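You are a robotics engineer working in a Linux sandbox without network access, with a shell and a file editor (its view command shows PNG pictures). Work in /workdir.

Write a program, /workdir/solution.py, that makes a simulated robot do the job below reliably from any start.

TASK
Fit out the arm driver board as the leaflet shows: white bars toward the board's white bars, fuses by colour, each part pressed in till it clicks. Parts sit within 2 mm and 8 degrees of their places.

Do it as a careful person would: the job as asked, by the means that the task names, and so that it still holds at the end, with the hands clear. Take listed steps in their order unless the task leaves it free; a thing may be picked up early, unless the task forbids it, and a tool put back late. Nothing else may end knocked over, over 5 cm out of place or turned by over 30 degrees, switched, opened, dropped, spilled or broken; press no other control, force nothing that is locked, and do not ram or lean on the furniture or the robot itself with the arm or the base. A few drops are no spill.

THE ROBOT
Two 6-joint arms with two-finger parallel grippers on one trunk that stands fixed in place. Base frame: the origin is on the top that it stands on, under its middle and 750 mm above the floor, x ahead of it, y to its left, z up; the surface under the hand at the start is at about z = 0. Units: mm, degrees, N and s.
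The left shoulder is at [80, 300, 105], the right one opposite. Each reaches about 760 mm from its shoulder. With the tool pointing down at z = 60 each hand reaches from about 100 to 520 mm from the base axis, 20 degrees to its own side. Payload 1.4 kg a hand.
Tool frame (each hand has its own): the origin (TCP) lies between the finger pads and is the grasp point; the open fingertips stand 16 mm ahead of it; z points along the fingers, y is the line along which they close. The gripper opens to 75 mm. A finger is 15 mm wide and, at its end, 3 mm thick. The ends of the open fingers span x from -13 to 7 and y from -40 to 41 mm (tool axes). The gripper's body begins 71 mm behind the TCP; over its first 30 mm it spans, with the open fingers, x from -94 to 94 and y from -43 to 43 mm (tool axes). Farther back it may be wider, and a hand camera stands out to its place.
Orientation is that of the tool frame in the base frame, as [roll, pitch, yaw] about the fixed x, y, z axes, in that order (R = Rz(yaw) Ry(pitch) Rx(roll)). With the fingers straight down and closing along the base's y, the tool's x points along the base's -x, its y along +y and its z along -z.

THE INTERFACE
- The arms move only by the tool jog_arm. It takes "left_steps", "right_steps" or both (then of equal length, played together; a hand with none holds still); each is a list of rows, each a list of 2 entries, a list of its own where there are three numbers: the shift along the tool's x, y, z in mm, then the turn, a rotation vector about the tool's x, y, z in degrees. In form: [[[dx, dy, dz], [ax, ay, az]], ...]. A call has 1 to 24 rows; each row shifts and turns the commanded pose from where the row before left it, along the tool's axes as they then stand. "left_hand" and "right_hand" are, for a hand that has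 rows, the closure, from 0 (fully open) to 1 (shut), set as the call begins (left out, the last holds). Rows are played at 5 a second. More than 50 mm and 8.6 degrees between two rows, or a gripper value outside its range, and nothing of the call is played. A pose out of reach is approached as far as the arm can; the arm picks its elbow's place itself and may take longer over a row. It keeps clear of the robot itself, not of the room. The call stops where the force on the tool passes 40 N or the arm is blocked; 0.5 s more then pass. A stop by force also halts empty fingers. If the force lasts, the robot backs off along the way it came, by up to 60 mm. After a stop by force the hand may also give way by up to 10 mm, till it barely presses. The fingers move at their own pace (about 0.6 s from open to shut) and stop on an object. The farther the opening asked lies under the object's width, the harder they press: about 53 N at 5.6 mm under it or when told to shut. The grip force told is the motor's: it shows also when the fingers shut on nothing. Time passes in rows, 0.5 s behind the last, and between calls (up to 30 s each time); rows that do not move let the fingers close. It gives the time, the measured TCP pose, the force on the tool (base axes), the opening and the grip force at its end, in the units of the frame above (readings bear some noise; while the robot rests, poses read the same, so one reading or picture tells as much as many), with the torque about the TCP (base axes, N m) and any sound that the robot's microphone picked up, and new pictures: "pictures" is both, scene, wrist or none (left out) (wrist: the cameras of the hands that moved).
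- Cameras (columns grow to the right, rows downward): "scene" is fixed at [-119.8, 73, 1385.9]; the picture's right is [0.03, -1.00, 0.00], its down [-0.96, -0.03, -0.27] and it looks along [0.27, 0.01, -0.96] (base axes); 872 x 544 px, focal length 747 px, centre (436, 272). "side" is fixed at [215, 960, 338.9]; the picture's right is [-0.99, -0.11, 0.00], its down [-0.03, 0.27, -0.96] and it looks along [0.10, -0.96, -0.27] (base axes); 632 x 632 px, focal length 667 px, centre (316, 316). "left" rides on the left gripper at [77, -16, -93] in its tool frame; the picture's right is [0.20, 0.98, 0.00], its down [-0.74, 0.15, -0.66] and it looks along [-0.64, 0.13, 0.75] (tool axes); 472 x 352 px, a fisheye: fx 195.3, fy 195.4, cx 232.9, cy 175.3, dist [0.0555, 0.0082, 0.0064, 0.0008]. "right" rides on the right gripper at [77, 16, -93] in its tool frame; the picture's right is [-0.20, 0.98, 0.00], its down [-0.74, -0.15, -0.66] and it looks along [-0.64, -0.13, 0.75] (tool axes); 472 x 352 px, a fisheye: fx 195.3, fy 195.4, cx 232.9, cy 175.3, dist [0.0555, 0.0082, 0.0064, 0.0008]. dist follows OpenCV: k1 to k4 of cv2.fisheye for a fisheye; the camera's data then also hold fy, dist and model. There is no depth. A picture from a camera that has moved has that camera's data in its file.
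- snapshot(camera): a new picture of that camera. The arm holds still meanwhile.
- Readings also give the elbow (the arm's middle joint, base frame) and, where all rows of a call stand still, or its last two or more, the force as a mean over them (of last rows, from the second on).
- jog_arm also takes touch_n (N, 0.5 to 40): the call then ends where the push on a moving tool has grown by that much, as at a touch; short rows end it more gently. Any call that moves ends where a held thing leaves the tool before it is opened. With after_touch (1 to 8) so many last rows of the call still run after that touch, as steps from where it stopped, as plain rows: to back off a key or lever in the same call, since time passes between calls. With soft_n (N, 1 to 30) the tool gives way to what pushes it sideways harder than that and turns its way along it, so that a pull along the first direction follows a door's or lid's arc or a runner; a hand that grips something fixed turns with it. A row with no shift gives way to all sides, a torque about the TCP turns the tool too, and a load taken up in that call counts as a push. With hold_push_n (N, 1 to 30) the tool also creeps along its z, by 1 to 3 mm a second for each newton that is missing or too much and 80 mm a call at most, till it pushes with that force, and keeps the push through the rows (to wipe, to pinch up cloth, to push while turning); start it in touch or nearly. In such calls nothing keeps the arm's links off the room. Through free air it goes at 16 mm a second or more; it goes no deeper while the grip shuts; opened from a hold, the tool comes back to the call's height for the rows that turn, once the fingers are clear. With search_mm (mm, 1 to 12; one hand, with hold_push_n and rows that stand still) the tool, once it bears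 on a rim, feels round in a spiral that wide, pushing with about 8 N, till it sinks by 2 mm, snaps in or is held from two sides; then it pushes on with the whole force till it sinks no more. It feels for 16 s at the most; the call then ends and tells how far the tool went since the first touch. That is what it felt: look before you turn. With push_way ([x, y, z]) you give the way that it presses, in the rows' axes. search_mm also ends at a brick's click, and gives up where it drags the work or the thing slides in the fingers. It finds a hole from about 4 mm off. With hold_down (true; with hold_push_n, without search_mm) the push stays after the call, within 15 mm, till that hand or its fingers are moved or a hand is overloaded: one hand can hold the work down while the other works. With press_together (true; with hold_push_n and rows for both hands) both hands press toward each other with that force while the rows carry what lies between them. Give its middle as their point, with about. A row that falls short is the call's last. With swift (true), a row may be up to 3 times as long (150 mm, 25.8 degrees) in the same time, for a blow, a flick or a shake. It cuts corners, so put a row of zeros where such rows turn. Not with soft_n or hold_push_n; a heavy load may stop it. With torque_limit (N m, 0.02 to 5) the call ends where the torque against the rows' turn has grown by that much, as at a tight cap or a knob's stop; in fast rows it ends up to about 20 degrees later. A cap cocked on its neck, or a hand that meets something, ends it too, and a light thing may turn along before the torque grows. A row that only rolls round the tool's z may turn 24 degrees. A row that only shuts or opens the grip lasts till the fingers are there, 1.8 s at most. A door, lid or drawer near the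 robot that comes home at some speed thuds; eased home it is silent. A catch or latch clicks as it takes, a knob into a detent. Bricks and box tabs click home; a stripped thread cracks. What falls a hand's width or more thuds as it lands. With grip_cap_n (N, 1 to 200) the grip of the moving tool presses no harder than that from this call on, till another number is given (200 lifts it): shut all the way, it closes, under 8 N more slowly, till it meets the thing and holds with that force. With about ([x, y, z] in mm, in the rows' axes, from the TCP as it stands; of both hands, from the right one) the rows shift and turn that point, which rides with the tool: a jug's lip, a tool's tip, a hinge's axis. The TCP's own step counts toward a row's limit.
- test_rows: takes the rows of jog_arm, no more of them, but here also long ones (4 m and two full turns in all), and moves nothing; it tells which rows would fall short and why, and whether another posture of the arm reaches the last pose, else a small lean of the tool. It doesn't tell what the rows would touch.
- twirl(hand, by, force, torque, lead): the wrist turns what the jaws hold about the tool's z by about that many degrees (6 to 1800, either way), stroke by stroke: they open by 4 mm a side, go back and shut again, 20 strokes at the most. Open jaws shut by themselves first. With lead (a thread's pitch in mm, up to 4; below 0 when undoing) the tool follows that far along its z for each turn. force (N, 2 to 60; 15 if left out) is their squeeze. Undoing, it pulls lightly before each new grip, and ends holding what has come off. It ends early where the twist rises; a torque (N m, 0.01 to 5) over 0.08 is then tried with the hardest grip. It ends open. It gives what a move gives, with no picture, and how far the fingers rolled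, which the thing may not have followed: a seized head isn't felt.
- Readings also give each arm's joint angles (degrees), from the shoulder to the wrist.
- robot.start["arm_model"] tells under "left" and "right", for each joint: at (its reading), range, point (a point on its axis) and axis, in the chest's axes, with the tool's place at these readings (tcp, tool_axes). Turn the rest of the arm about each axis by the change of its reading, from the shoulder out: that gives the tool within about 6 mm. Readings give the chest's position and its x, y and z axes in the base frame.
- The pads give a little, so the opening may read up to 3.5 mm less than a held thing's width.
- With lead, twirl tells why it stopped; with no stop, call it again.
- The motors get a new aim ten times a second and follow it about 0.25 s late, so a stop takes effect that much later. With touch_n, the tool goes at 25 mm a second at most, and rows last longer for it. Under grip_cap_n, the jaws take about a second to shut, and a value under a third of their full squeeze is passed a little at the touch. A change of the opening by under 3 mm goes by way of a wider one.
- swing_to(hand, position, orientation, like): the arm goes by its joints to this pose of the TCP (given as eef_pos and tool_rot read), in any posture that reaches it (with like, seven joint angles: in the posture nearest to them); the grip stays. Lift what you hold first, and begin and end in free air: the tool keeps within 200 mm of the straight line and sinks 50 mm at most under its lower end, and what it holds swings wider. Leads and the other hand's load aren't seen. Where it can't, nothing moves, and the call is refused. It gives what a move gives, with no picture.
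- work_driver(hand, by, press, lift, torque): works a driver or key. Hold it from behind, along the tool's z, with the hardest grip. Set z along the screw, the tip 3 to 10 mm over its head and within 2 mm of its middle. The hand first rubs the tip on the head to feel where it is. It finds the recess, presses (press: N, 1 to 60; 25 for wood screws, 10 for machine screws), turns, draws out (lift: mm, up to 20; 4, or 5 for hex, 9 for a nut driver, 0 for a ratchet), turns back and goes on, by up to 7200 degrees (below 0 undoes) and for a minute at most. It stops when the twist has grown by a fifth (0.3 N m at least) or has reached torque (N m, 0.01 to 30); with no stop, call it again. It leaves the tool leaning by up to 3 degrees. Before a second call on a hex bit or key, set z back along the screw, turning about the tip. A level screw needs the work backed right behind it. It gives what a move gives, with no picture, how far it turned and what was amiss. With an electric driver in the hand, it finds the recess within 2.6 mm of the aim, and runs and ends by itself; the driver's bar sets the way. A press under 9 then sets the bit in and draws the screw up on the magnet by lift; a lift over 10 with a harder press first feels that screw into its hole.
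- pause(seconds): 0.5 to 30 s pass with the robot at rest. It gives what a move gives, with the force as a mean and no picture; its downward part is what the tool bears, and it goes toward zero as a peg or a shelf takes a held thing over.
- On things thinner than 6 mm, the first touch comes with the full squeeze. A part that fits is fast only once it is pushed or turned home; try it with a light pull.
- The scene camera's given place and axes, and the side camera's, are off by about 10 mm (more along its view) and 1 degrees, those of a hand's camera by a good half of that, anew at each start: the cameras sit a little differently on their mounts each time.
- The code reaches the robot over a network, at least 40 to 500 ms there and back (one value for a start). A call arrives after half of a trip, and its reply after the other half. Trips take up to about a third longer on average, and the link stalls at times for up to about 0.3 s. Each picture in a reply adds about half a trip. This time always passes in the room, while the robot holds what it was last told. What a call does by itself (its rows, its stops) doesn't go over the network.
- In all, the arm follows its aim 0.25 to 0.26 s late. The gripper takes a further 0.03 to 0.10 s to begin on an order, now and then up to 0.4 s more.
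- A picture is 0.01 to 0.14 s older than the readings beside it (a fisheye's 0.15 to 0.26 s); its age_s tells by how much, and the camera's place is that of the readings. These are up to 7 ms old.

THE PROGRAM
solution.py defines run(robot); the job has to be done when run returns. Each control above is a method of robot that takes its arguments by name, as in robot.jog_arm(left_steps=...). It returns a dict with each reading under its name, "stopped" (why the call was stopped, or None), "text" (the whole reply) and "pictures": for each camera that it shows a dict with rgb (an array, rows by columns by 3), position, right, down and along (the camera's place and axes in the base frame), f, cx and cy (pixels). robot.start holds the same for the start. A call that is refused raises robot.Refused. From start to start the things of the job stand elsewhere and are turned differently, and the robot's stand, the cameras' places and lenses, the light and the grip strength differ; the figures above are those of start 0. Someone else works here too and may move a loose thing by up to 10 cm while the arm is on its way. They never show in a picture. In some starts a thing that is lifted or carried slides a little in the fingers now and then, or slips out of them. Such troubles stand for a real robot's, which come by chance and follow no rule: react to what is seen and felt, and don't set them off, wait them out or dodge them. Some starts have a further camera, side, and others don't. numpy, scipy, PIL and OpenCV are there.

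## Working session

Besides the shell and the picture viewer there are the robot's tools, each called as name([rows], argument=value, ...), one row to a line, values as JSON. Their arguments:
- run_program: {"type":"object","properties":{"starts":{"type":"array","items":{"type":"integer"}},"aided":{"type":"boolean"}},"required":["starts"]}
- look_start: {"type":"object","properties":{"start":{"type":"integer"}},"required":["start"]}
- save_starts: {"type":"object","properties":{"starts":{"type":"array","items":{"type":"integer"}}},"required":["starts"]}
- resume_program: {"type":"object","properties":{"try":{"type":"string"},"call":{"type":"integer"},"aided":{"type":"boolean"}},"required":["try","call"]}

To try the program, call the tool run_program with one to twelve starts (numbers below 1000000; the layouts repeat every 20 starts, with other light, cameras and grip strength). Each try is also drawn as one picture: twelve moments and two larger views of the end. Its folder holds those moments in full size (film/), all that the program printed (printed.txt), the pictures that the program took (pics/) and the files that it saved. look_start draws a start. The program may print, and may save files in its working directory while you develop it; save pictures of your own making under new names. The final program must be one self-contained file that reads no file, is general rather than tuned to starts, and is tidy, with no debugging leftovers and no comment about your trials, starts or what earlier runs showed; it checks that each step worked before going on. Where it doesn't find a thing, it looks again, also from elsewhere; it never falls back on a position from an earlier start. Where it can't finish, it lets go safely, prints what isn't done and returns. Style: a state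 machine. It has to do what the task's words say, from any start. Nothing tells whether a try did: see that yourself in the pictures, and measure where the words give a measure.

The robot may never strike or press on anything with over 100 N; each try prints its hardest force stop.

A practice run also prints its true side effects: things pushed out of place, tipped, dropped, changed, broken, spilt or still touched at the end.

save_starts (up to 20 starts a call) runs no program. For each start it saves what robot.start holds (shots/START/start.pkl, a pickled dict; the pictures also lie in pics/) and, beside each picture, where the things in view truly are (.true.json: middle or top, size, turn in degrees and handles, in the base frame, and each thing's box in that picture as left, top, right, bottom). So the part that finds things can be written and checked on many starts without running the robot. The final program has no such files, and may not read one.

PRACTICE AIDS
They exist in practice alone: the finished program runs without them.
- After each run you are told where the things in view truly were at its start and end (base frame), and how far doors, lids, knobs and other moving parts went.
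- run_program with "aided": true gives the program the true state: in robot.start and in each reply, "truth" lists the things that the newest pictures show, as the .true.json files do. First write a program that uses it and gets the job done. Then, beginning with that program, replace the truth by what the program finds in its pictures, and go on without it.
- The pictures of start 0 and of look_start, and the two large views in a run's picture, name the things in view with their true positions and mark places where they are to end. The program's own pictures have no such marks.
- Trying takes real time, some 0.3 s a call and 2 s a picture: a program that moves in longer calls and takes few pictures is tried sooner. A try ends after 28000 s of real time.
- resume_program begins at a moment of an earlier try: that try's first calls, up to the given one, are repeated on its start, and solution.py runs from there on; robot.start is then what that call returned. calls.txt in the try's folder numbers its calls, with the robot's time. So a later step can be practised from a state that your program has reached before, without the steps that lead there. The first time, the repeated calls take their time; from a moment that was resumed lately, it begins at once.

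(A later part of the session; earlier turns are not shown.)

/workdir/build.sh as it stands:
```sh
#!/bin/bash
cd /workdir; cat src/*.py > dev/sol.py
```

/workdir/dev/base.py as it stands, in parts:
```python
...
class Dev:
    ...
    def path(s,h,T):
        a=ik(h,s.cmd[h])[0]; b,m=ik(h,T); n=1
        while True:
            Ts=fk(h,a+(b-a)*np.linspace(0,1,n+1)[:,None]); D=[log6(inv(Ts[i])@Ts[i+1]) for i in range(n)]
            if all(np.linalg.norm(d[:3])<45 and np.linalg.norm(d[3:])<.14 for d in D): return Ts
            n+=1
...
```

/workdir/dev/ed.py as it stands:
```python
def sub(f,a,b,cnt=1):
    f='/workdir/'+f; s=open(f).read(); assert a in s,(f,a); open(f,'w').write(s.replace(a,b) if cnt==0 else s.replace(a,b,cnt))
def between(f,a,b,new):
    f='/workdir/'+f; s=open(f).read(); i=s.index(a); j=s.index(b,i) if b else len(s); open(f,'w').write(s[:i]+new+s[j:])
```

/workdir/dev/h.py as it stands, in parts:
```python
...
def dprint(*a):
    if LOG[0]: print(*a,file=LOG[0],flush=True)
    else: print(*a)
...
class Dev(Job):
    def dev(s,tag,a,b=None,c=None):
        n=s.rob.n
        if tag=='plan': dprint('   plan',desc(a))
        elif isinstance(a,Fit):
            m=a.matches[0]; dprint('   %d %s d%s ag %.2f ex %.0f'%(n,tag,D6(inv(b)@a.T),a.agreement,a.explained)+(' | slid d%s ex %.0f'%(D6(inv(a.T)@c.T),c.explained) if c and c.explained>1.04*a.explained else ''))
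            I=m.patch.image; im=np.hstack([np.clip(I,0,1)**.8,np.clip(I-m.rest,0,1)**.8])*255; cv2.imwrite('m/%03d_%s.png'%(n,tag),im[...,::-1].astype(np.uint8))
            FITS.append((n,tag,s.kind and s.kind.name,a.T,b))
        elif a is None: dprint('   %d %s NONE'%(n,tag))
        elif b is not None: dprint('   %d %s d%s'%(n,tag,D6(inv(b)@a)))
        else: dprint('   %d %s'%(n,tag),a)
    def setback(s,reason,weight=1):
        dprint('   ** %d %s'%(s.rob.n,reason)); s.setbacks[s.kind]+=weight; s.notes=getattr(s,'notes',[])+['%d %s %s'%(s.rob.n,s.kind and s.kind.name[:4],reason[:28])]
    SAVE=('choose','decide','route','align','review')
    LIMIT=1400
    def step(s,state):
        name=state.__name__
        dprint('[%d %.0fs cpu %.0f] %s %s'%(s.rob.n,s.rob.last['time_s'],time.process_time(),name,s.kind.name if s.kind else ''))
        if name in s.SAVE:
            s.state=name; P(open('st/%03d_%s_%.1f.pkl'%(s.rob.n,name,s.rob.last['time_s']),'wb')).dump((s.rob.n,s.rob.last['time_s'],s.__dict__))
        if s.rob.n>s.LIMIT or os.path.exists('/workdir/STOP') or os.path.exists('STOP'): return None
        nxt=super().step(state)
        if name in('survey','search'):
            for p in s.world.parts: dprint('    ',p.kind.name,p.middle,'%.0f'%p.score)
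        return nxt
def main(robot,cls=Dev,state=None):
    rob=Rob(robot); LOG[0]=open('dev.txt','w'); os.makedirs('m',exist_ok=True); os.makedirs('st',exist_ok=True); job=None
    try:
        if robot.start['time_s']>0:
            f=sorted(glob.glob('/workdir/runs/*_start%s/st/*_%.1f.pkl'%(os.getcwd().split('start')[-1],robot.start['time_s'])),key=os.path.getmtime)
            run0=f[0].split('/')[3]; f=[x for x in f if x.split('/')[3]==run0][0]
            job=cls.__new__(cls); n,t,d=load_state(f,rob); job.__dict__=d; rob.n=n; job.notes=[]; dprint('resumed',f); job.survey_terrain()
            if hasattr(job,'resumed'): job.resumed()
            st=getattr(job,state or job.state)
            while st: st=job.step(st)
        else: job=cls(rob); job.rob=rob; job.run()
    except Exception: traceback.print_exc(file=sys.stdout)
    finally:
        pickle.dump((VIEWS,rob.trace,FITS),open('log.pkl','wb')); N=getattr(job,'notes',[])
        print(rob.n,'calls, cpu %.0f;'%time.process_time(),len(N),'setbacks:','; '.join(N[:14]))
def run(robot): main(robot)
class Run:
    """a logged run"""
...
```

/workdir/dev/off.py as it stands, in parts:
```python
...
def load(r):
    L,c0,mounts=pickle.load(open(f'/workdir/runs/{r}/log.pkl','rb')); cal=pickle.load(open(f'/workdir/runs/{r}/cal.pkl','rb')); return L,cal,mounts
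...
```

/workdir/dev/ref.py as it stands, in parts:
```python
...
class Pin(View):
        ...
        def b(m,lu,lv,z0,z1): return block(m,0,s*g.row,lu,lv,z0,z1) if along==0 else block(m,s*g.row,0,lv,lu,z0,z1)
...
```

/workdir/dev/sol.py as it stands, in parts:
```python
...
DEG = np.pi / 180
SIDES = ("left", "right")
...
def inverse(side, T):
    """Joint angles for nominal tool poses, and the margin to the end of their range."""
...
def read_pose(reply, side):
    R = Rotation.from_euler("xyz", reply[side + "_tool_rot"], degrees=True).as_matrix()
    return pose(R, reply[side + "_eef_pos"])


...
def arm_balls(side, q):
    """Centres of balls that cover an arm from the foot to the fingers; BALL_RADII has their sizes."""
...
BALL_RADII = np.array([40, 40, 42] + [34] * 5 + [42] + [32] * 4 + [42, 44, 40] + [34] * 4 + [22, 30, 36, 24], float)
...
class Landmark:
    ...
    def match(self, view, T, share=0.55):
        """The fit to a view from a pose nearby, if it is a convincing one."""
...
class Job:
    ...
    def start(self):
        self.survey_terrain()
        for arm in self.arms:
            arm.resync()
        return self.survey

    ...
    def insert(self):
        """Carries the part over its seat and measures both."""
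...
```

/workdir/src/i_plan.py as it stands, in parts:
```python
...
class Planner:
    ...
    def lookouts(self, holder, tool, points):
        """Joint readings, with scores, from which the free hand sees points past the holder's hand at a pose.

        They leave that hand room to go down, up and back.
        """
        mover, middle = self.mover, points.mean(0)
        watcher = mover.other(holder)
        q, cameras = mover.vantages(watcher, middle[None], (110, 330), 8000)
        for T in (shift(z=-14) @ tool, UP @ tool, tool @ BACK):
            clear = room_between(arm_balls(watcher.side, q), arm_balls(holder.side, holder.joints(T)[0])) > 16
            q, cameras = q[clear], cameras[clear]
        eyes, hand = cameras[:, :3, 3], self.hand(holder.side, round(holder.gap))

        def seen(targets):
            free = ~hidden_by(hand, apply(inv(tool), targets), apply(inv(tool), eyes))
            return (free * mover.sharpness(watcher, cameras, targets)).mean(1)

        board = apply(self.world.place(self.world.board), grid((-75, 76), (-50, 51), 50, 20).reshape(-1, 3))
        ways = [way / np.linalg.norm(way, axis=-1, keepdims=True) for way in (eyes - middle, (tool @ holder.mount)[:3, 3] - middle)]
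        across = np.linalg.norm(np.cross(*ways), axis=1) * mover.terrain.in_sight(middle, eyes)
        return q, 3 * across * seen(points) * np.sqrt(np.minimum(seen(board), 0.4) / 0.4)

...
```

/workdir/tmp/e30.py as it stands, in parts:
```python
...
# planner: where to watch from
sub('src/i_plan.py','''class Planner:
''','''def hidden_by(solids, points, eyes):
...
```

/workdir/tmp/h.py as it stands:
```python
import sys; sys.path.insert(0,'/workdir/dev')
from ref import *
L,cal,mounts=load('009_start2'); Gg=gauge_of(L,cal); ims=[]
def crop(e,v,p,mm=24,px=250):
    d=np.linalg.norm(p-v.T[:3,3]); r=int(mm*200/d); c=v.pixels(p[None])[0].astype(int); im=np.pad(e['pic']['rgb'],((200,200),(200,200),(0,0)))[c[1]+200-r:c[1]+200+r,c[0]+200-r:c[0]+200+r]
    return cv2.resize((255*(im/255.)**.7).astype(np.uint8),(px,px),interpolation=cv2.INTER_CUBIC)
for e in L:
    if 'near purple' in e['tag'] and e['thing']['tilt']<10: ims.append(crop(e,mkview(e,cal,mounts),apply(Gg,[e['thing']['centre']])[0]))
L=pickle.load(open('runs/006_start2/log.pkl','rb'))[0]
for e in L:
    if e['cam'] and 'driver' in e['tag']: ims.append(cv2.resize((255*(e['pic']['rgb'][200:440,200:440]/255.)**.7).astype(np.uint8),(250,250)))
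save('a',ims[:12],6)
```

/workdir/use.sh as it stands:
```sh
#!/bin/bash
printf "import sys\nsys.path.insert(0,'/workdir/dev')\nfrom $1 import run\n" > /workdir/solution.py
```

```bash
cd /workdir; PYTHONPATH=dev python3 - <<'EOF'
from ed import *
sub('src/i_plan.py','(110, 330), 8000)','(110, 330), 24000)')
sub('dev/h.py','LIMIT=1400','LIMIT=650; T0=time.time(); MINUTES=50; NOTES=30')
sub('dev/h.py',"if s.rob.n>s.LIMIT or","if s.rob.n>s.LIMIT or time.time()-s.T0>60*s.MINUTES or len(getattr(s,'notes',[]))>s.NOTES or")
sub('dev/h.py',"dprint('[%d %.0fs cpu %.0f] %s %s'%(s.rob.n,s.rob.last['time_s'],time.process_time(),name,s.kind.name if s.kind else ''))","dprint('[%d %.0fs cpu %.0f real %.0f] %s %s'%(s.rob.n,s.rob.last['time_s'],time.process_time(),time.time()-s.T0,name,s.kind.name if s.kind else ''))")
sub('dev/h.py',"print(rob.n,'calls, cpu %.0f;'%time.process_time(),","import resource; print(rob.n,'calls, cpu %.0f rss %.0f seats %d;'%(time.process_time(),resource.getrusage(0).ru_maxrss/1e3,sum(x.taken for x in job.world.seats)),")
EOF
./build.sh; ./use.sh h; rm -f STOP
```

```text
(no output)
```

run_program(starts=[1,4,6,8,12], aided=true)

```text
start 1: the program ran to its end; ended at 325 s after 129 calls; force stops 0; side effects: hub cpu is still touched; picture: runs/021_start1/film.png
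truly, at the start (base frame, mm): arm driver board middle [308.0, 91.0, 13.0], turned -90.0 degrees; purple driver module middle [129.0, 189.0, 14.0], turned -67.0 degrees; purple driver module middle [386.0, 259.0, 16.0], turned 107.0 degrees; purple driver module middle [474.0, 160.0, 14.0], turned -93.0 degrees; purple driver module middle [194.0, 191.0, 14.0], turned -97.0 degrees; black processor module middle [372.0, 510.0, 13.0], turned -116.0 degrees; blue display module middle [219.0, 436.0, 12.0], turned -21.0 degrees; orange relay middle [487.0, -129.0, 21.0], turned -5.0 degrees; green terminal plug middle [423.0, 96.0, 12.0], turned -137.0 degrees; orange relay middle [406.0, -68.0, 21.0], turned -11.0 degrees; green terminal plug middle [561.0, -216.0, 12.0], turned 91.0 degrees; red fuse middle [229.0, -186.0, 6.0], turned -43.0 degrees; blue fuse middle [229.0, -276.0, 6.0], turned -76.0 degrees; yellow fuse middle [181.0, -150.0, 2.0], turned -128.0 degrees; modules tray middle [333.0, 399.0, 21.0], turned -90.0 degrees; fuses and relays tray middle [360.0, -175.0, 21.0], turned -90.0 degrees
truly, at the end (base frame, mm): arm driver board middle [308.0, 91.0, 13.0], turned -90.0 degrees; purple driver module middle [129.0, 189.0, 14.0], turned -67.0 degrees; purple driver module middle [386.0, 259.0, 16.0], turned 107.0 degrees; purple driver module middle [474.0, 160.0, 14.0], turned -93.0 degrees; purple driver module middle [194.0, 191.0, 14.0], turned -97.0 degrees; black processor module middle [306.0, 143.0, 50.0], turned -90.0 degrees; blue display module middle [302.0, 88.0, 25.0], turned -90.0 degrees; orange relay middle [487.0, -129.0, 21.0], turned -5.0 degrees; green terminal plug middle [423.0, 96.0, 12.0], turned -137.0 degrees;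 orange relay middle [406.0, -68.0, 21.0], turned -11.0 degrees; green terminal plug middle [561.0, -216.0, 12.0], turned 91.0 degrees; red fuse middle [229.0, -186.0, 6.0], turned -43.0 degrees; yellow fuse middle [181.0, -150.0, 2.0], turned -128.0 degrees; driver board leaflet middle [615.0, 100.0, 133.0], turned -90.0 degrees; fuses and relays tray middle [360.0, -175.0, 21.0], turned -90.0 degrees; modules tray middle [333.0, 399.0, 21.0], turned -90.0 degrees
101 calls, cpu 77 rss 412 seats 1; 31 setbacks: 85 proc it did not click; 95 proc press: out of reach; 101 proc align: out of reach; 101 proc recover: it found no way the; 101 proc recover: it found no way the; 101 proc recover: it found no way the; 101 proc recover: it found no way the; 101 proc recover: it found no way the; 101 proc recover: it found no way the; 101 proc recover: it found no way the; 101 proc recover: it found no way the; 101 proc recover: it found no way the; 101 proc recover: it found no way the; 101 proc recover: it found no way the

start 4: the program ran to its end; ended at 1437 s after 511 calls; force stops 0; side effects: hub fuse1 is still touched; picture: runs/021_start4/film.png
truly, at the start (base frame, mm): arm driver board middle [320.0, -200.0, 13.0], turned -90.0 degrees; purple driver module middle [351.0, 53.0, 18.0], turned 28.0 degrees; purple driver module middle [291.0, 50.0, 18.0], turned 106.0 degrees; purple driver module middle [325.0, 144.0, 18.0], turned -168.0 degrees; purple driver module middle [236.0, -44.0, 19.0], turned 148.0 degrees; black processor module middle [165.0, 57.0, 8.0], turned -29.0 degrees; blue display module middle [470.0, 178.0, 12.0], turned 17.0 degrees; orange relay middle [431.0, -591.0, 21.0], turned -127.0 degrees; green terminal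 plug middle [285.0, -566.0, 16.0], turned -98.0 degrees; orange relay middle [429.0, -132.0, 17.0], turned 80.0 degrees; green terminal plug middle [470.0, -391.0, 16.0], turned -135.0 degrees; red fuse middle [229.0, -427.0, 6.0], turned 147.0 degrees; blue fuse middle [159.0, -479.0, 2.0], turned -66.0 degrees; yellow fuse middle [180.0, -315.0, 2.0], turned 82.0 degrees; blue t-shirt middle [311.0, 372.0, 28.0], its own corners (two of the hem, then the upper outer ends) [[252.0, 320.0, 2.0], [290.0, 408.0, 1.0], [369.0, 308.0, 1.0], [327.0, 325.0, 37.0]], the middle of its top edge [335.0, 335.0, 29.0], 22% lying open; fuses and relays tray middle [360.0, -475.0, 21.0], turned -90.0 degrees
truly, at the end (base frame, mm): arm driver board middle [318.0, -200.0, 13.0], turned -89.0 degrees; purple driver module middle [358.0, -133.0, 31.0], turned -89.0 degrees; purple driver module middle [360.0, -265.0, 32.0], turned -88.0 degrees; purple driver module middle [359.0, -221.0, 32.0], turned -89.0 degrees; purple driver module middle [358.0, -177.0, 31.0], turned -88.0 degrees; black processor module middle [311.0, -144.0, 25.0], turned -89.0 degrees; blue display module middle [312.0, -203.0, 25.0], turned -89.0 degrees; orange relay middle [432.0, -591.0, 21.0], turned -127.0 degrees; green terminal plug middle [285.0, -566.0, 16.0], turned -98.0 degrees; orange relay middle [429.0, -132.0, 17.0], turned 80.0 degrees; green terminal plug middle [470.0, -391.0, 16.0], turned -135.0 degrees; red fuse middle [268.0, -129.0, 28.0], turned -89.0 degrees; blue fuse middle [282.0, -188.0, 199.0], turned -95.0 degrees; yellow fuse middle [180.0, -315.0, 2.0], turned 82.0 degrees; fuses and relays tray middle [360.0, -475.0, 21.0], turned -90.0 degrees; red plug middle [250.0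, -748.0, 10.0], turned -180.0 degrees
511 calls, cpu 250 rss 573 seats 7; 31 setbacks: 18 None the board or a tray was not ; 70 disp post_watcher: stopped in row; 78 disp post_watcher: out of reach; 100 disp it did not click; 117 proc it is not where it was; 147 proc press: out of reach; 154 proc it is held otherwise than th; 156 proc align: out of reach; 161 proc post_watcher: out of reach; 178 proc it did not click; 181 proc it is held otherwise than th; 184 proc it is held otherwise than th; 187 proc it is held otherwise than th; 190 proc it is held otherwise than th

start 6: the program ran to its end; ended at 729 s after 271 calls; force stops 0; side effects: hub fuse0 is still touched; picture: runs/021_start6/film.png
truly, at the start (base frame, mm): arm driver board middle [320.0, -50.0, 13.0], turned -90.0 degrees; purple driver module middle [187.0, 256.0, 14.0], turned -156.0 degrees; purple driver module middle [468.0, 14.0, 14.0], turned -63.0 degrees; purple driver module middle [152.0, -80.0, 14.0], turned 76.0 degrees; purple driver module middle [412.0, 305.0, 18.0], turned 74.0 degrees; black processor module middle [171.0, 182.0, 8.0], turned 39.0 degrees; blue display module middle [301.0, 152.0, 13.0], turned -138.0 degrees; orange relay middle [487.0, -41.0, 17.0], turned -75.0 degrees; green terminal plug middle [410.0, -268.0, 17.0], turned 6.0 degrees; orange relay middle [365.0, -432.0, 21.0], turned -136.0 degrees; green terminal plug middle [306.0, -388.0, 16.0], turned 67.0 degrees; red fuse middle [177.0, -291.0, 2.0], turned -81.0 degrees; blue fuse middle [255.0, -346.0, 6.0], turned 61.0 degrees; yellow fuse middle [184.0, -154.0, 2.0], turned 45.0 degrees; fuses and relays tray middle [360.0, -325.0, 21.0], turned -90.0 degrees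; modules tray middle [360.0, 225.0, 21.0], turned -90.0 degrees
truly, at the end (base frame, mm): arm driver board middle [320.0, -50.0, 13.0], turned -90.0 degrees; purple driver module middle [362.0, -28.0, 32.0], turned -91.0 degrees; purple driver module middle [361.0, 16.0, 31.0], turned -90.0 degrees; purple driver module middle [362.0, -116.0, 32.0], turned -90.0 degrees; purple driver module middle [361.0, -72.0, 32.0], turned -90.0 degrees; black processor module middle [314.0, 6.0, 25.0], turned -89.0 degrees; blue display module middle [314.0, -53.0, 25.0], turned -89.0 degrees; orange relay middle [487.0, -41.0, 17.0], turned -75.0 degrees; green terminal plug middle [410.0, -268.0, 17.0], turned 6.0 degrees; orange relay middle [365.0, -432.0, 21.0], turned -136.0 degrees; green terminal plug middle [306.0, -388.0, 16.0], turned 67.0 degrees; red fuse middle [182.0, -289.0, 37.0], turned -82.0 degrees; blue fuse middle [255.0, -346.0, 6.0], turned 61.0 degrees; yellow fuse middle [184.0, -154.0, 2.0], turned 45.0 degrees; blue t-shirt middle [311.0, 522.0, 28.0], its own corners (two of the hem, then the upper outer ends) [[252.0, 470.0, 2.0], [290.0, 558.0, 1.0], [369.0, 458.0, 1.0], [327.0, 475.0, 37.0]], the middle of its top edge [335.0, 485.0, 29.0], 22% lying open; fuses and relays tray middle [360.0, -325.0, 21.0], turned -90.0 degrees
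271 calls, cpu 173 rss 500 seats 6; 31 setbacks: 49 disp it did not click; 52 disp it is held otherwise than th; 55 disp it is held otherwise than th; 85 proc post_watcher: out of reach; 89 proc insert: out of reach; 99 proc align: out of reach; 104 proc post_watcher: out of reach; 181 driv it did not click; 252 driv it did not click; 271 red  no way to its seat as it is ; 271 red  let_go: no place to put it d; 271 red  no way to its seat as it is ; 271 red  let_go: no place to put it d; 271 red  no way to its seat as it is

start 8: the program ran to its end; ended at 1798 s after 651 calls; force stops 0; side effects: hub relay1 is still touched; picture: runs/021_start8/film.png
truly, at the start (base frame, mm): arm driver board middle [320.0, -98.0, 13.0], turned -90.0 degrees; purple driver module middle [395.0, 85.0, 18.0], turned 94.0 degrees; purple driver module middle [175.0, 99.0, 14.0], turned 87.0 degrees; purple driver module middle [407.0, 149.0, 18.0], turned -129.0 degrees; purple driver module middle [162.0, 14.0, 14.0], turned -155.0 degrees; black processor module middle [304.0, 276.0, 12.0], turned -144.0 degrees; blue display module middle [451.0, -104.0, 8.0], turned 14.0 degrees; orange relay middle [419.0, -347.0, 21.0], turned 19.0 degrees; green terminal plug middle [181.0, -158.0, 12.0], turned -5.0 degrees; orange relay middle [315.0, -254.0, 21.0], turned 149.0 degrees; green terminal plug middle [490.0, -444.0, 16.0], turned -1.0 degrees; red fuse middle [304.0, -393.0, 6.0], turned 6.0 degrees; blue fuse middle [153.0, -449.0, 2.0], turned 139.0 degrees; yellow fuse middle [229.0, -364.0, 6.0], turned 81.0 degrees; fuses and relays tray middle [360.0, -375.0, 21.0], turned -90.0 degrees; modules tray middle [360.0, 175.0, 21.0], turned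 -90.0 degrees
truly, at the end (base frame, mm): arm driver board middle [320.0, -98.0, 13.0], turned -90.0 degrees; purple driver module middle [361.0, -120.0, 32.0], turned -89.0 degrees; purple driver module middle [362.0, -164.0, 33.0], turned -89.0 degrees; purple driver module middle [361.0, -32.0, 32.0], turned -90.0 degrees; purple driver module middle [361.0, -76.0, 32.0], turned -90.0 degrees; black processor module middle [314.0, -42.0, 26.0], turned -90.0 degrees; blue display module middle [314.0, -101.0, 25.0], turned -90.0 degrees; orange relay middle [314.0, -141.0, 34.0], turned -90.0 degrees; green terminal plug middle [272.0, -124.0, 28.0], turned -90.0 degrees; orange relay middle [316.0, -176.0, 45.0], turned -85.0 degrees; green terminal plug middle [272.0, -164.0, 28.0], turned -90.0 degrees; red fuse middle [272.0, -26.0, 28.0], turned -90.0 degrees; blue fuse middle [272.0, -56.0, 28.0], turned -90.0 degrees; yellow fuse middle [272.0, -86.0, 28.0], turned -90.0 degrees; fuses and relays tray middle [359.0, -373.0, 21.0], turned -90.0 degrees; modules tray middle [360.0, 175.0, 21.0], turned -90.0 degrees
651 calls, cpu 345 rss 543 seats 12; 18 setbacks: 37 disp the fingers stopped at 0.0 m; 42 disp it is not where it was; 46 disp none is in sight; 78 disp it is not where it was; 103 proc align: out of reach; 135 disp none is in sight; 184 disp it did not click; 360 red  it did not click; 375 red  it did not click; 378 red  it is held otherwise than th; 391 red  it did not click; 545 plug press: out of reach; 550 plug post_watcher: out of reach; 620 rela it is held otherwise than th

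start 12: the program ran to its end; ended at 1777 s after 654 calls; force stops 0; side effects: hub relay0 is still touched; picture: runs/021_start12/film.png
truly, at the start (base frame, mm): arm driver board middle [320.0, 0.0, 13.0], turned -90.0 degrees; purple driver module middle [283.0, 370.0, 18.0], turned 169.0 degrees; purple driver module middle [249.0, 109.0, 14.0], turned -81.0 degrees; purple driver module middle [471.0, 201.0, 18.0], turned -120.0 degrees; purple driver module middle [157.0, 206.0, 14.0], turned -40.0 degrees; black processor module middle [454.0, 28.0, 8.0], turned -145.0 degrees; blue display module middle [402.0, 272.0, 12.0], turned -161.0 degrees; orange relay middle [436.0, -321.0, 21.0], turned -95.0 degrees; green terminal plug middle [434.0, -38.0, 12.0], turned 129.0 degrees; orange relay middle [380.0, -197.0, 21.0], turned 103.0 degrees; green terminal plug middle [297.0, -390.0, 16.0], turned -23.0 degrees; red fuse middle [217.0, -219.0, 6.0], turned -86.0 degrees; blue fuse middle [230.0, -285.0, 6.0], turned 43.0 degrees; yellow fuse middle [229.0, -172.0, 6.0], turned -44.0 degrees; modules tray middle [360.0, 275.0, 21.0], turned -90.0 degrees; fuses and relays tray middle [355.0, -265.0, 21.0], turned -89.0 degrees
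truly, at the end (base frame, mm): arm driver board middle [316.0, 2.0, 13.0], turned -88.0 degrees; purple driver module middle [358.0, -18.0, 32.0], turned -87.0 degrees; purple driver module middle [361.0, -62.0, 32.0], turned -88.0 degrees; purple driver module middle [355.0, 70.0, 31.0], turned -88.0 degrees; purple driver module middle [357.0, 26.0, 32.0], turned -88.0 degrees; black processor module middle [308.0, 58.0, 25.0], turned -88.0 degrees; blue display module middle [310.0, -1.0, 25.0], turned -88.0 degrees; orange relay middle [463.0, -326.0, 48.0], turned -100.0 degrees; green terminal plug middle [269.0, -25.0, 28.0], turned -87.0 degrees; orange relay middle [312.0, -41.0, 34.0], turned -89.0 degrees; green terminal plug middle [271.0, -65.0, 28.0], turned -89.0 degrees; red fuse middle [265.0, 72.0, 28.0], turned 92.0 degrees; blue fuse middle [267.0, 43.0, 28.0], turned -88.0 degrees; yellow fuse middle [268.0, 13.0, 29.0], turned -88.0 degrees; fuses and relays tray middle [360.0, -267.0, 21.0], turned -88.0 degrees; blue t-shirt middle [311.0, 572.0, 28.0], its own corners (two of the hem, then the upper outer ends) [[252.0, 520.0, 2.0], [290.0, 608.0, 1.0], [369.0, 508.0, 1.0], [327.0, 525.0, 37.0]], the middle of its top edge [335.0, 535.0, 29.0], 22% lying open
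654 calls, cpu 310 rss 516 seats 12; 28 setbacks: 71 proc it did not click; 81 proc it did not click; 93 proc it did not click; 96 proc it is held otherwise than th; 105 proc it did not click; 108 proc it is held otherwise than th; 117 proc it did not click; 120 proc it is held otherwise than th; 145 driv it is held otherwise than th; 155 driv it did not click; 158 driv it is held otherwise than th; 161 driv it is held otherwise than th; 171 driv it did not click; 180 driv it did not click
```

```bash
cd /workdir; for s in 1 4 6 8 12; do echo "== $s"; grep -E '^\[' runs/021_start$s/dev.txt | tail -1; grep -E '\*\*' runs/021_start$s/dev.txt | sed 's/   \*\* //' | cut -c1-60 | uniq | head -32 | tr '\n' ';'; echo; done; sed -n '/^\[7[0-9] /,/^\[101 /p' runs/021_start1/dev.txt | cut -c1-170 | head -70
```

```text
== 1
[101 322s cpu 77 real 526] recover processor
85 it did not click;95 press: out of reach;101 align: out of reach;101 recover: it found no way there; nothing moved;
== 4
[511 1437s cpu 250 real 2327] route blue fuse
18 the board or a tray was not found;70 post_watcher: stopped in row 11 (right hand): the arm was;78 post_watcher: out of reach;100 it did not click;117 it is not where it was;147 press: out of reach;154 it is held otherwise than thought;156 align: out of reach;161 post_watcher: out of reach;178 it did not click;181 it is held otherwise than thought;184 it is held otherwise than thought;187 it is held otherwise than thought;190 it is held otherwise than thought;193 it is held otherwise than thought;221 it is held otherwise than thought;252 it did not click;264 it did not click;291 the board has moved;303 none is in sight;353 it did not click;362 it did not click;389 the fingers stopped at 0.0 mm, not at 18.4 mm;475 it did not click;486 it did not click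;503 it did not click;507 the board or the part has shifted;508 the board or the part has shifted;509 the board or the part has shifted;510 the board or the part has shifted;511 the board or the part has shifted;
== 6
[271 729s cpu 173 real 1195] recover red fuse
49 it did not click;52 it is held otherwise than thought;55 it is held otherwise than thought;85 post_watcher: out of reach;89 insert: out of reach;99 align: out of reach;104 post_watcher: out of reach;181 it did not click;252 it did not click;271 no way to its seat as it is held;271 let_go: no place to put it down;271 no way to its seat as it is held;271 let_go: no place to put it down;271 no way to its seat as it is held;271 let_go: no place to put it down;271 no way to its seat as it is held;271 let_go: no place to put it down;271 no way to its seat as it is held;271 let_go: no place to put it down;271 no way to its seat as it is held;271 let_go: no place to put it down;271 no way to its seat as it is held;271 let_go: no place to put it down;271 no way to its seat as it is held;271 let_go: no place to put it down;271 no way to its seat as it is held;271 let_go: no place to put it down;271 no way to its seat as it is held;271 let_go: no place to put it down;271 no way to its seat as it is held;271 let_go: no place to put it down;
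== 8
[651 1798s cpu 345 real 2916] press relay
37 the fingers stopped at 0.0 mm, not at 33.8 mm;42 it is not where it was;46 none is in sight;78 it is not where it was;103 align: out of reach;135 none is in sight;184 it did not click;360 it did not click;375 it did not click;378 it is held otherwise than thought;391 it did not click;545 press: out of reach;550 post_watcher: out of reach;620 it is held otherwise than thought;623 it is held otherwise than thought;625 the board has moved;636 it did not click;638 the board has moved;
== 12
[654 1776s cpu 310 real 3004] route relay
71 it did not click;81 it did not click;93 it did not click;96 it is held otherwise than thought;105 it did not click;108 it is held otherwise than thought;117 it did not click;120 it is held otherwise than thought;145 it is held otherwise than thought;155 it did not click;158 it is held otherwise than thought;161 it is held otherwise than thought;171 it did not click;180 it did not click;213 it did not click;223 it did not click;235 it did not click;248 it did not click;260 it did not click;273 it did not click;324 it did not click;339 it has moved;380 it is not where it was;388 pick: out of reach;413 the fingers stopped at 0.0 mm, not at 4.5 mm;471 the fingers stopped at 0.0 mm, not at 18.4 mm;475 it is not where it was;504 post_watcher: out of reach;
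[74 262s cpu 67 real 398] route processor
   plan 0.0 seat[-56.  -6.] | l w24 g0 c0.0 p[-3. -0. 25.] z[-0.  0. -1.] | l w24 g7 c0.0 p[-3. -0. 25.] z[-0.  0. -1.]
[74 262s cpu 67 real 398] insert processor
   75 board d[-0.31  0.16 -0.34 -0.09  0.    0.02] ag 0.71 ex 6038
   75 held d[-0.06  0.32 -0.54  0.29  1.17  0.24] ag 0.76 ex 1008
[75 268s cpu 68 real 408] post_watcher processor
   76 lookout 266, best 1.66, at [  27.39 -201.16  105.13]
[76 274s cpu 69 real 416] align processor
   77 board d[ 0.58  1.35  0.12  0.31 -0.35  0.42] ag 0.68 ex 5219
   78 watch d[-2.62 -3.49  0.55 -0.47  0.39 -0.27] ag 0.71 ex 7579
   78 held d[ 0.39  0.19 -0.25  0.93 -0.6  -0.19] ag 0.72 ex 909
   78 offset [ 2.21 -0.09 11.28  1.72 -1.39 -0.64]
      trim [-0.82  1.75  0.61]
      trim [-0.67  0.68  0.84]
      trim [ 0.17 -0.46  0.76]
   81 low [-0.4   2.44  5.05  1.67 -0.41 -0.75]
[81 282s cpu 70 real 433] press processor
   82 push 18 N, offset [ 0.73  0.8   3.67  1.18 -0.52 -0.82] force [-3.0, 0.8, 19.7]
   83 board d[ 0.7  -3.27 -0.81 -0.65 -0.16 -0.05] ag 0.67 ex 4727
   84 watch d[-3.29  0.1   1.31  0.18  0.53 -0.23] ag 0.70 ex 7267
   84 held d[-0.18 -0.06  0.27 -0.33  0.06  0.08] ag 0.74 ex 966 | slid d[-0.12  0.02 -0.04  0.12  0.43  0.03] ex 1008
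   84 offset [-0.08  3.65  4.89  1.4  -0.3  -0.69]
   85 push 0 N, offset [-0.81  4.37  6.37  1.69 -0.2  -0.71] force [0.7, 0.3, 1.4]
   ** 85 it did not click
[86 291s cpu 72 real 452] retry processor
[86 291s cpu 72 real 452] align processor
   87 board d[-0.87  1.48  0.49  0.49  0.41 -0.46] ag 0.69 ex 5617
   88 watch d[-2.44 -1.35  0.93 -0.32  0.15  0.18] ag 0.71 ex 7626
   88 held d[ 0.3   0.08  0.18  0.4  -0.94  0.1 ] ag 0.74 ex 918 | slid d[-0.44 -0.   -0.56 -0.15  1.89  0.07] ex 981
   88 offset [ 2.65 -0.13 11.92  1.01 -2.18  0.66]
      trim [-0.11  1.6  -0.67]
      trim [-0.48  1.   -0.75]
      trim [-0.39 -0.4  -0.94]
   91 low [-0.67 -0.32  5.01  0.74 -0.84  0.88]
[91 299s cpu 74 real 469] press processor
   92 push 18 N, offset [ 0.76 -0.57  1.14  0.16 -0.97  0.42] force [-0.7, -0.2, 15.6]
   ! 93 heard : snap
   93 board d[ 0.26 -0.85 -0.37 -0.56 -0.3   0.11] ag 0.66 ex 4640
   94 watch d[-2.9  -0.64  1.47  0.22  0.5   0.1 ] ag 0.70 ex 7063
   94 held d[-0.25 -0.13  0.32 -0.42  0.2   0.04] ag 0.75 ex 735 | slid d[-0.79  0.01 -0.11  0.02  2.32  0.19] ex 806
   94 offset [ 0.25  0.09 -0.44  0.1  -0.38  0.26]
   ! 95 left hand out of reach, approached as far as the arm can : row 4 (row 4: the arm would meet the other arm; short by 3.0 mm and 0.0 degrees)
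   ** 95 press: out of reach
[95 307s cpu 75 real 488] recover processor
   ! 97 heard : pop
[97 309s cpu 75 real 493] route processor
   plan 0.0 seat[-56.  -6.] | l w24 g0 c0.0 p[-3. -0. 25.] z[-0. -0. -1.] | l w24 g7 c0.0 p[-3. -0. 25.] z[-0. -0. -1.]
[97 309s cpu 76 real 494] insert processor
   99 board d[-0.18 -0.22 -0.39  0.18  0.13  0.04] ag 0.72 ex 6338
   99 held d[-0.35 -0.   -0.42 -0.3   1.42  0.09] ag 0.77 ex 1034
[99 316s cpu 77 real 505] post_watcher processor
   100 lookout 295, best 1.60, at [  14.6  -207.46  111.79]
[100 321s cpu 77 real 513] align processor
   ! 101 left hand out of reach, approached as far as the arm can : row 2 (row 2: the arm would meet the other arm; short by 12.0 mm and 1.0 degrees)
   ** 101 align: out of reach
[101 322s cpu 77 real 517] recover processor
```

```bash
cd /workdir; cat > tmp/ins.py <<'EOF'
import sys,re
for f in sys.argv[1:]:
    L=open(f+'/dev.txt').read().split('\n'); cur=None; print(f)
    for l in L:
        m=re.match(r'\[(\d+) .*\] (\w+) (.*)',l)
        if m:
            if cur and m[2]!='press': print(cur); cur=None
            if m[2]=='align': cur='%4s %-4s'%(m[1],m[3][:4]); tr=0
        if cur is None: continue
        v=lambda k=3:' '.join('%4.1f'%float(x) for x in re.findall(r'-?[\d.]+',l[l.index('['):l.index(']')])[:k])
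        if 'trim' in l: tr+=1
        if ' low ' in l: cur+=' t%d low %s'%(tr-1,v())
        if 'snap' in l: cur+=' SNAP'
        if 'watch NONE' in l: cur+=' noW'
        if ' push ' in l and ' 0 N' not in l: cur+=' p%s '%l.split()[2]+v()
        elif ' offset ' in l and ' push ' not in l: cur+=' see '+v(5 if 'low' not in cur else 3)+' |'
EOF
python3 tmp/ins.py runs/021_start{12,8,6} | cut -c1-150
```

```text
runs/021_start12
  37 disp see  0.7  0.4 12.1  1.1 -0.2 | t3 low  0.1 -1.3  1.8 SNAP p18 -1.7 -1.0 -5.1
  60 proc see  1.8  1.3 12.4  0.5 -0.1 | t4 low -0.7  0.5  5.2 p18  1.8  0.9  2.5 noW see -0.8  1.0  5.3 |
  72 proc see  1.0  3.5 10.3  0.3  0.4 | t2 low -0.4 -0.2  5.2 p18  2.4  0.0  2.1 noW see -0.8 -0.8  5.0 |
  82 proc see  2.8  2.1  8.1  1.5 -0.1 | t4 low  0.1  0.4  5.8 p18  2.8  0.3  2.5 noW see  0.5  0.6  5.3 |
  94 proc see -0.7  1.5  8.0  1.3  0.9 |
  97 proc see  0.3 -0.3 10.3  1.0  0.5 | t1 low -1.1  0.6  5.2 p18  0.7 -0.7  2.5 noW see -1.0  0.8  5.4 |
 106 proc see -0.2 -0.9  7.7  1.0 -0.1 |
 109 proc see -2.1 -0.4 13.1  0.3  0.8 | t1 low -0.7 -0.5  6.1 p18  1.0 -1.3  3.5 noW see -0.4  0.3  5.3 |
 118 proc noW see  1.8  0.0  7.9  0.8 -0.7 |
 121 proc see -2.4 -2.0 11.5  0.2  1.7 | t2 low  1.4 -0.7  6.2 SNAP p18  3.9 -1.7 -2.5
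 143 driv see  1.6  0.2 10.3 -4.1 -0.5 |
 146 driv see -1.0  3.3 10.0  0.7 -0.7 | t2 low  0.8 -1.4  4.4 p18 -1.1 -0.8  2.9 SNAP see  1.6  1.0  3.6 |
 156 driv see -0.3  0.2  1.0 -2.2  1.0 |
 159 driv see  1.5  4.1 15.7  3.2 -1.7 |
 162 driv see  2.2  0.5 14.7 -0.8 -1.0 | t2 low  1.9  3.1  4.3 p18  1.3  2.1  2.6 see  1.8  4.1  4.7 |
 172 driv see -0.5 -0.0 10.3  1.9  0.2 | t1 low  0.5 -0.9  3.8 p18 -1.3 -0.9  2.2 see  1.8 -0.8  4.6 |
 181 driv see -2.0  0.3 10.1  2.7 -0.1 | t1 low -0.7  0.9  6.4 SNAP p18 -2.1 -0.2 -1.8
 204 driv see -0.2  0.7 13.3 -0.2 -0.8 | t2 low -0.7 -0.8  4.6 p18 -3.1 -0.6  1.5 see  0.3 -0.4  4.0 |
 214 driv see -1.9  1.9 10.5  2.2  0.1 | t2 low  2.1  0.9  5.8 p18  0.8  1.1  3.6 see  2.8  1.1  5.2 |
 224 driv see -0.8  0.7 11.5  1.9  0.6 | t4 low  1.7  0.5  5.6 p18  0.5  0.5  3.7 see  3.0  1.1  5.3 |
 236 driv see  0.8 -0.4 10.8  1.3 -0.3 | t5 low -0.1 -0.9  5.2 p18 -0.1 -1.9  3.0 see -0.3 -2.1  4.3 |
 249 driv see  1.1  2.5  8.8  2.5 -0.4 | t4 low  0.9  1.1  4.7 p18 -0.8  1.0  2.5 see  2.2  1.3  5.1 |
 261 driv see -0.8 -1.2 11.9  1.8  0.4 | t5 low -0.3 -2.0  4.6 p18 -0.9 -2.5  2.8 see -0.4 -3.1  4.5 |
 274 driv see -0.5  2.7  9.6  1.7  0.0 | t4 low -0.3  0.1  6.8 SNAP p18 -1.6 -0.4 -2.9
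 315 driv see  1.0  0.4 12.2 -0.8  1.5 | t2 low  0.6 -2.4  4.2 p18  2.5 -1.6  2.2 see  0.0 -2.0  3.8 |
 325 driv see  1.2  2.2  8.9  1.1  0.3 | t2 low  0.6 -0.5  4.9 SNAP p18  2.3  0.8 -2.1
 365 driv see -1.9 -1.3 10.6 -2.4  1.2 | t3 low -0.7  1.6  4.7 SNAP p18 -0.3 -1.0 -1.9
 452 red  see -0.7 -1.4 13.5 -0.0 -1.2 | t2 low  0.9  0.1  6.9 SNAP p18 -2.1 -0.5 -1.2
 511 blue see -2.6 -1.6 15.3 -1.5  1.1 | t5 low  1.0  0.3  6.0 SNAP p18 -0.2  1.0 -1.8
 552 yell see  2.5  2.0 11.8  0.9 -1.7 | t3 low  0.0 -0.1  7.3 SNAP p18 -3.1 -1.6 -0.1
 574 plug see  1.7  2.0 14.6  1.3  0.5 | t2 low -0.9 -0.2  6.5 SNAP p18  1.9  2.5 -2.1
 597 plug see -0.1  0.9 15.4 -0.7  1.8 | t1 low -0.4 -1.1  6.9 SNAP p18  2.1 -0.0 -0.5
 634 rela see  2.1  0.4 15.5  0.3 -0.8 | t2 low  0.1 -0.6  7.9 SNAP p18 -0.6 -1.4 -2.1
runs/021_start8
  95 proc see -0.0 -0.7 13.3  1.1 -0.5 |
 123 proc see -0.7 -0.5 10.6 -0.4  1.2 | t4 low -0.0  0.1  4.7 SNAP p18 -1.8 -2.2 -2.6
 177 disp see -1.6  1.4 11.9  1.1  0.5 | t0 low -1.3 -1.2  4.0 p18  0.2 -0.7  2.0 see -1.9 -0.7  4.7 |
 185 disp see  1.0  1.2  8.1  0.9 -0.1 | t4 low -0.4 -1.5  4.8 SNAP p18  1.2  0.2 -2.8
 213 driv see  1.0 -0.5 12.2 -2.8  0.4 | t3 low  0.1  1.1  5.7 p18  0.5  1.3 -1.1 SNAP see -0.4 -0.2  0.9 | p29 -0.7 -0.1 -1.6
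 241 driv see  0.4  1.4 11.5 -1.0 -1.0 | t1 low  0.2 -1.5  3.6 SNAP p18 -1.9 -0.5 -3.8
 277 driv see -1.7  1.0 14.8 -1.8 -0.2 | t4 low -0.2  0.6  5.5 SNAP p18  0.6  0.9 -1.4
 300 driv see  0.3 -0.2 11.3 -1.6 -1.1 | t7 low -0.8 -0.0  2.4 SNAP p18 -1.1 -1.5 -4.6
 350 red  noW see  2.0  0.0 13.9  0.5 -1.0 | t3 low -2.1 -1.5  5.8 p18 -2.4 -3.7  3.8 noW see -2.4 -1.0  5.3 |
 361 red  noW see  2.6 -0.6 10.3  0.7 -0.7 | t7 low -1.0 -1.8  5.5 p18 -1.2 -3.4  3.1 noW see -1.5 -1.6  5.7 |
 376 red  noW see  0.9 -2.0  7.6  0.6 -0.7 |
 379 red  noW see  0.2 -1.2 13.7  0.6 -0.2 | t5 low -1.0 -1.2  5.4 p18 -1.1 -3.2  3.4 noW see -1.6 -1.4  6.0 |
 392 red  noW see  2.2  2.4 10.3  1.1 -0.2 | t2 low -0.1  0.1  6.2 SNAP p18 -0.5 -1.5 -2.8
 430 blue see  1.3  0.4 16.4  1.3 -2.6 | t0 low -0.6 -0.9  5.2 SNAP p18 -1.2 -2.0 -2.8
 479 yell see -2.2  1.4 12.1 -0.6  0.5 | t3 low  0.0 -0.9  5.5 SNAP p18  1.0 -2.3 -1.0
 503 plug see -1.9  1.9 15.5  1.4  0.6 | t1 low  0.2 -0.8  6.7 SNAP p18  0.8  0.0 -0.7
 540 plug see -2.8  2.2 17.2  0.7  2.5 | t1 low  1.9 -1.9  6.1 SNAP
 556 plug see  1.2  0.1 17.3  2.5  1.3 | t2 low  0.9 -0.9  5.9 SNAP p18 -1.5 -0.8 -2.6
 593 rela see -0.2 -0.1 13.7  0.6 -1.3 | t4 low -0.1 -0.8  8.4 SNAP p18 -3.1 -4.3 -4.9
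 618 rela see  2.5  1.6 16.7  1.4 -4.1 |
 621 rela see  0.5  0.6 18.9  2.2  5.4 |
 624 rela
 629 rela see -2.4  1.3 16.7  1.6 -1.2 | t1 low  1.9 -1.2  7.6 p18  0.2 -3.0  3.3
 637 rela
runs/021_start6
  39 disp see -1.4  1.4 11.7 -0.1 -1.2 | t3 low  1.3  0.1  3.4 p18 -0.5  0.2  0.9 see  2.9  0.8  4.2 |
  50 disp see -4.1  0.7  5.9  0.1  0.5 |
  53 disp see -2.1 -2.1  5.8  0.3 -0.7 |
  56 disp see -3.2 -1.9  8.6  0.3 -0.1 | t4 low  0.4 -0.2  5.0 SNAP p18 -1.7 -0.5 -3.1
  95 proc see  2.3  2.1 10.9  0.6 -2.8 |
 112 proc see  1.8 -0.3  9.9  1.2 -2.3 | t6 low -0.5 -0.5  4.8 SNAP p18  1.0 -1.8 -2.3
 138 driv see -2.9  2.2 13.6 -2.2  1.6 | t7 low  0.4  0.1  3.7 SNAP p18 -0.8  0.4 -3.8
 166 driv see  0.6 -0.6 11.4  0.6  1.8 | t7 low  2.3 -2.3  3.8 p18  2.6 -4.6 -0.2 see  0.8 -2.0  4.5 |
 182 driv see -2.5 -1.5 11.3  1.0  0.6 | t2 low  0.1  0.8  5.3 SNAP p18  2.5 -1.6 -3.8
 203 driv see  1.8  0.3 10.5  0.1 -0.3 | t2 low -0.8  0.7  3.2 SNAP p18 -1.0 -1.6 -3.3
 241 driv see -0.6 -2.0 12.0 -1.3 -0.7 | t4 low -0.9  0.6  6.4 p18 -1.1  2.0  3.6 SNAP see -1.3  0.9  6.2 |
 253 driv see  0.8  0.9  8.4  0.3  0.5 | t1 low  0.4 -1.0  4.5 SNAP p18  1.6  0.2 -3.0
```

```bash
cd /workdir; export OMP_NUM_THREADS=1; grep -hE 'out of reach, |stopped stopped' runs/021*/dev.txt | cut -c1-230; cat > tmp/a1.py <<'EOF'
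import sys; sys.path.insert(0,'dev')
from h import *
for s in (1,4,6,8,12):
    R=Run('021_start%d'%s)
    for n,name,k,r in R.trace:
        if 'out of reach' in r['text'] or r.get('stopped'):
            q={x:inverse(x,read_pose(r,x))[0] for x in SIDES}; b={x:arm_balls(x,q[x]) for x in SIDES}
            d=np.linalg.norm(b['left'][:,None]-b['right'],axis=-1)-BALL_RADII[:,None]-BALL_RADII
            i,j=np.unravel_index(d.argmin(),d.shape)
            print(s,n,[x for x in k if 'steps' in x],'room %.0f'%d.min(),i,j,'qL',(q['left']/DEG).round(),'qR',(q['right']/DEG).round())
EOF
python3 tmp/a1.py
```

```text
   ! 95 left hand out of reach, approached as far as the arm can : row 4 (row 4: the arm would meet the other arm; short by 3.0 mm and 0.0 degrees)
   ! 101 left hand out of reach, approached as far as the arm can : row 2 (row 2: the arm would meet the other arm; short by 12.0 mm and 1.0 degrees)
   ! 388 right hand out of reach, approached as far as the arm can : row 4 (row 4: the arm would meet the robot's body; short by 5.0 mm and 1.0 degrees)
   ! 504 right hand out of reach, approached as far as the arm can : row 21 (row 21: the arm would meet the other arm; short by 5.0 mm and 1.0 degrees)
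   ! 70 stopped stopped in row 11 (right hand): the arm was blocked (upper arm on the other arm); the commanded pose is now the measured one
   ! 78 left hand out of reach, approached as far as the arm can : row 5 (row 5: the arm would meet the other arm; short by 27.0 mm and 4.0 degrees)
   ! 147 right hand out of reach, approached as far as the arm can : row 1 (row 1: the arm would meet the other arm; short by 4.0 mm and 1.0 degrees)
   ! 156 right hand out of reach, approached as far as the arm can : row 1 (row 1: the arm would meet the other arm; short by 7.0 mm and 1.0 degrees)
   ! 161 left hand out of reach, approached as far as the arm can : row 17 (row 17: the arm would meet the other arm; short by 20.0 mm and 3.0 degrees)
   ! 85 right hand out of reach, approached as far as the arm can : row 5 (row 5: the arm would meet the other arm; short by 17.0 mm and 4.0 degrees)
   ! 89 right hand out of reach, approached as far as the arm can : row 8 (row 8: the arm would meet the other arm; short by 16.0 mm and 7.0 degrees)
   ! 99 left hand out of reach, approached as far as the arm can : row 2 (row 2: the arm would meet the other arm; short by 9.0 mm and 1.0 degrees)
   ! 104 right hand out of reach, approached as far as the arm can : row 24 (row 24: the arm would meet the other arm; short by 22.0 mm and 2.0 degrees)
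   ! 103 left hand out of reach, approached as far as the arm can : row 2 (row 2: the arm would meet the other arm; short by 5.0 mm and 1.0 degrees)
   ! 545 right hand out of reach, approached as far as the arm can : row 7 (row 7: the arm would meet the other arm; short by 3.0 mm and 0.0 degrees)
   ! 550 left hand out of reach, approached as far as the arm can : row 18 (row 18: the arm would meet the other arm; short by 16.0 mm and 3.0 degrees)
1 388 ['right_steps'] room 445 1 18 qL [ 44. -11.  14. -22.   1.  -0.] qR [ 37. -48.  61. -39. -15. -31.]
1 504 ['right_steps'] room 46 14 19 qL [-55.  19.   1. -22.  -0. -36.] qR [ 83.   7.  -3. -19. -14.   2.]
4 70 ['left_steps'] room 29 21 21 qL [-83.  43. -31. -26.  23. -70.] qR [ 12.  -1.  27. -25.   1. -99.]
4 78 ['left_steps'] room 20 16 10 qL [-78.  29. -41. -28.   9. -50.] qR [ 11.  -0.  27. -26.   1. -98.]
4 147 ['right_steps'] room 32 22 17 qL [-36.  42. -37. -18. -19.  -5.] qR [ 39.  12.  19. -33.  -0.  53.]
4 156 ['right_steps'] room 33 22 17 qL [-35.  22.  -6. -45. -19.   4.] qR [ 39.  11.  16. -30.  -0.  54.]
4 161 ['left_steps'] room 43 22 17 qL [-35.  18.  -2. -51. -13.  -4.] qR [ 39.  13.  11. -24.  -1.  53.]
6 85 ['right_steps'] room 25 17 23 qL [-52.  36. -23. -12.  -1. -40.] qR [ 76.   0.  17. -28. -23.  40.]
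6 89 ['right_steps'] room 24 14 17 qL [-52.  36. -23. -12.  -1. -40.] qR [ 49. -12.  13. -10. -13.  27.]
6 99 ['left_steps'] room 33 16 22 qL [-52.  36. -17. -18.  -0. -39.] qR [ 18.  25.  -9. -15.  18.  16.]
6 104 ['right_steps'] room 33 10 17 qL [-53.  39. -26. -10.   1. -38.] qR [ 71.  -9.  17. -40.  -4.  16.]
8 103 ['left_steps'] room 28 17 22 qL [-49.  44. -31. -13.  -2.  49.] qR [ 15.  -0.  32. -64.  21.  -8.]
8 545 ['right_steps'] room 24 23 17 qL [-40.  32. -20. -32. -21.   5.] qR [ 40.   7.  26. -31.   2.  48.]
8 550 ['left_steps'] room 40 17 14 qL [-43.  20. -15. -33.  -8. -18.] qR [ 41.   2.  22. -25.  -0.  47.]
12 388 ['right_steps'] room 445 1 18 qL [ 44. -11.  14. -22.   1.  -0.] qR [ 37. -48.  61. -39. -15. -31.]
12 504 ['right_steps'] room 46 14 19 qL [-55.  19.   1. -22.  -0. -36.] qR [ 83.   7.  -3. -19. -14.   2.]
```

```bash
cd /workdir; export OMP_NUM_THREADS=1; cat > tmp/a2.py <<'EOF'
import sys; sys.path.insert(0,'dev')
from h import *
st=pickle.load(open('shots/0/start.pkl','rb')); out=[]
for cam,crop,sc in (('side',None,1.3),('scene',None,2.2)):
    p=st['pictures'][cam]; im=cv2.resize(p['rgb'][...,::-1],None,fx=sc,fy=sc,interpolation=cv2.INTER_CUBIC); R=np.array([p['right'],p['down'],p['along']]); pts=[]
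    for s in SIDES:
        q=inverse(s,read_pose(st,s))[0]
        for b,r in zip(arm_balls(s,q),BALL_RADII):
            c=R@(b-p['position']); uv=(c[:2]/c[2]*p['f']+(p['cx'],p['cy']))*sc
            if s=='left' or cam=='scene': cv2.circle(im,tuple(uv.astype(int).tolist()),int(r/c[2]*p['f']*sc),(0,255,255),1); pts.append(uv)
    pts=np.array(pts); lo=np.maximum(pts.min(0)-90,0).astype(int); hi=(pts.max(0)+90).astype(int); out.append(im[lo[1]:hi[1],lo[0]:hi[0]])
H=max(o.shape[0] for o in out); cv2.imwrite('tmp/s.png',np.hstack([np.pad(o,((0,H-o.shape[0]),(0,0),(0,0))) for o in out])); print([o.shape for o in out])
EOF
python3 tmp/a2.py
```

```text
[(646, 696, 3), (817, 1103, 3)]
```

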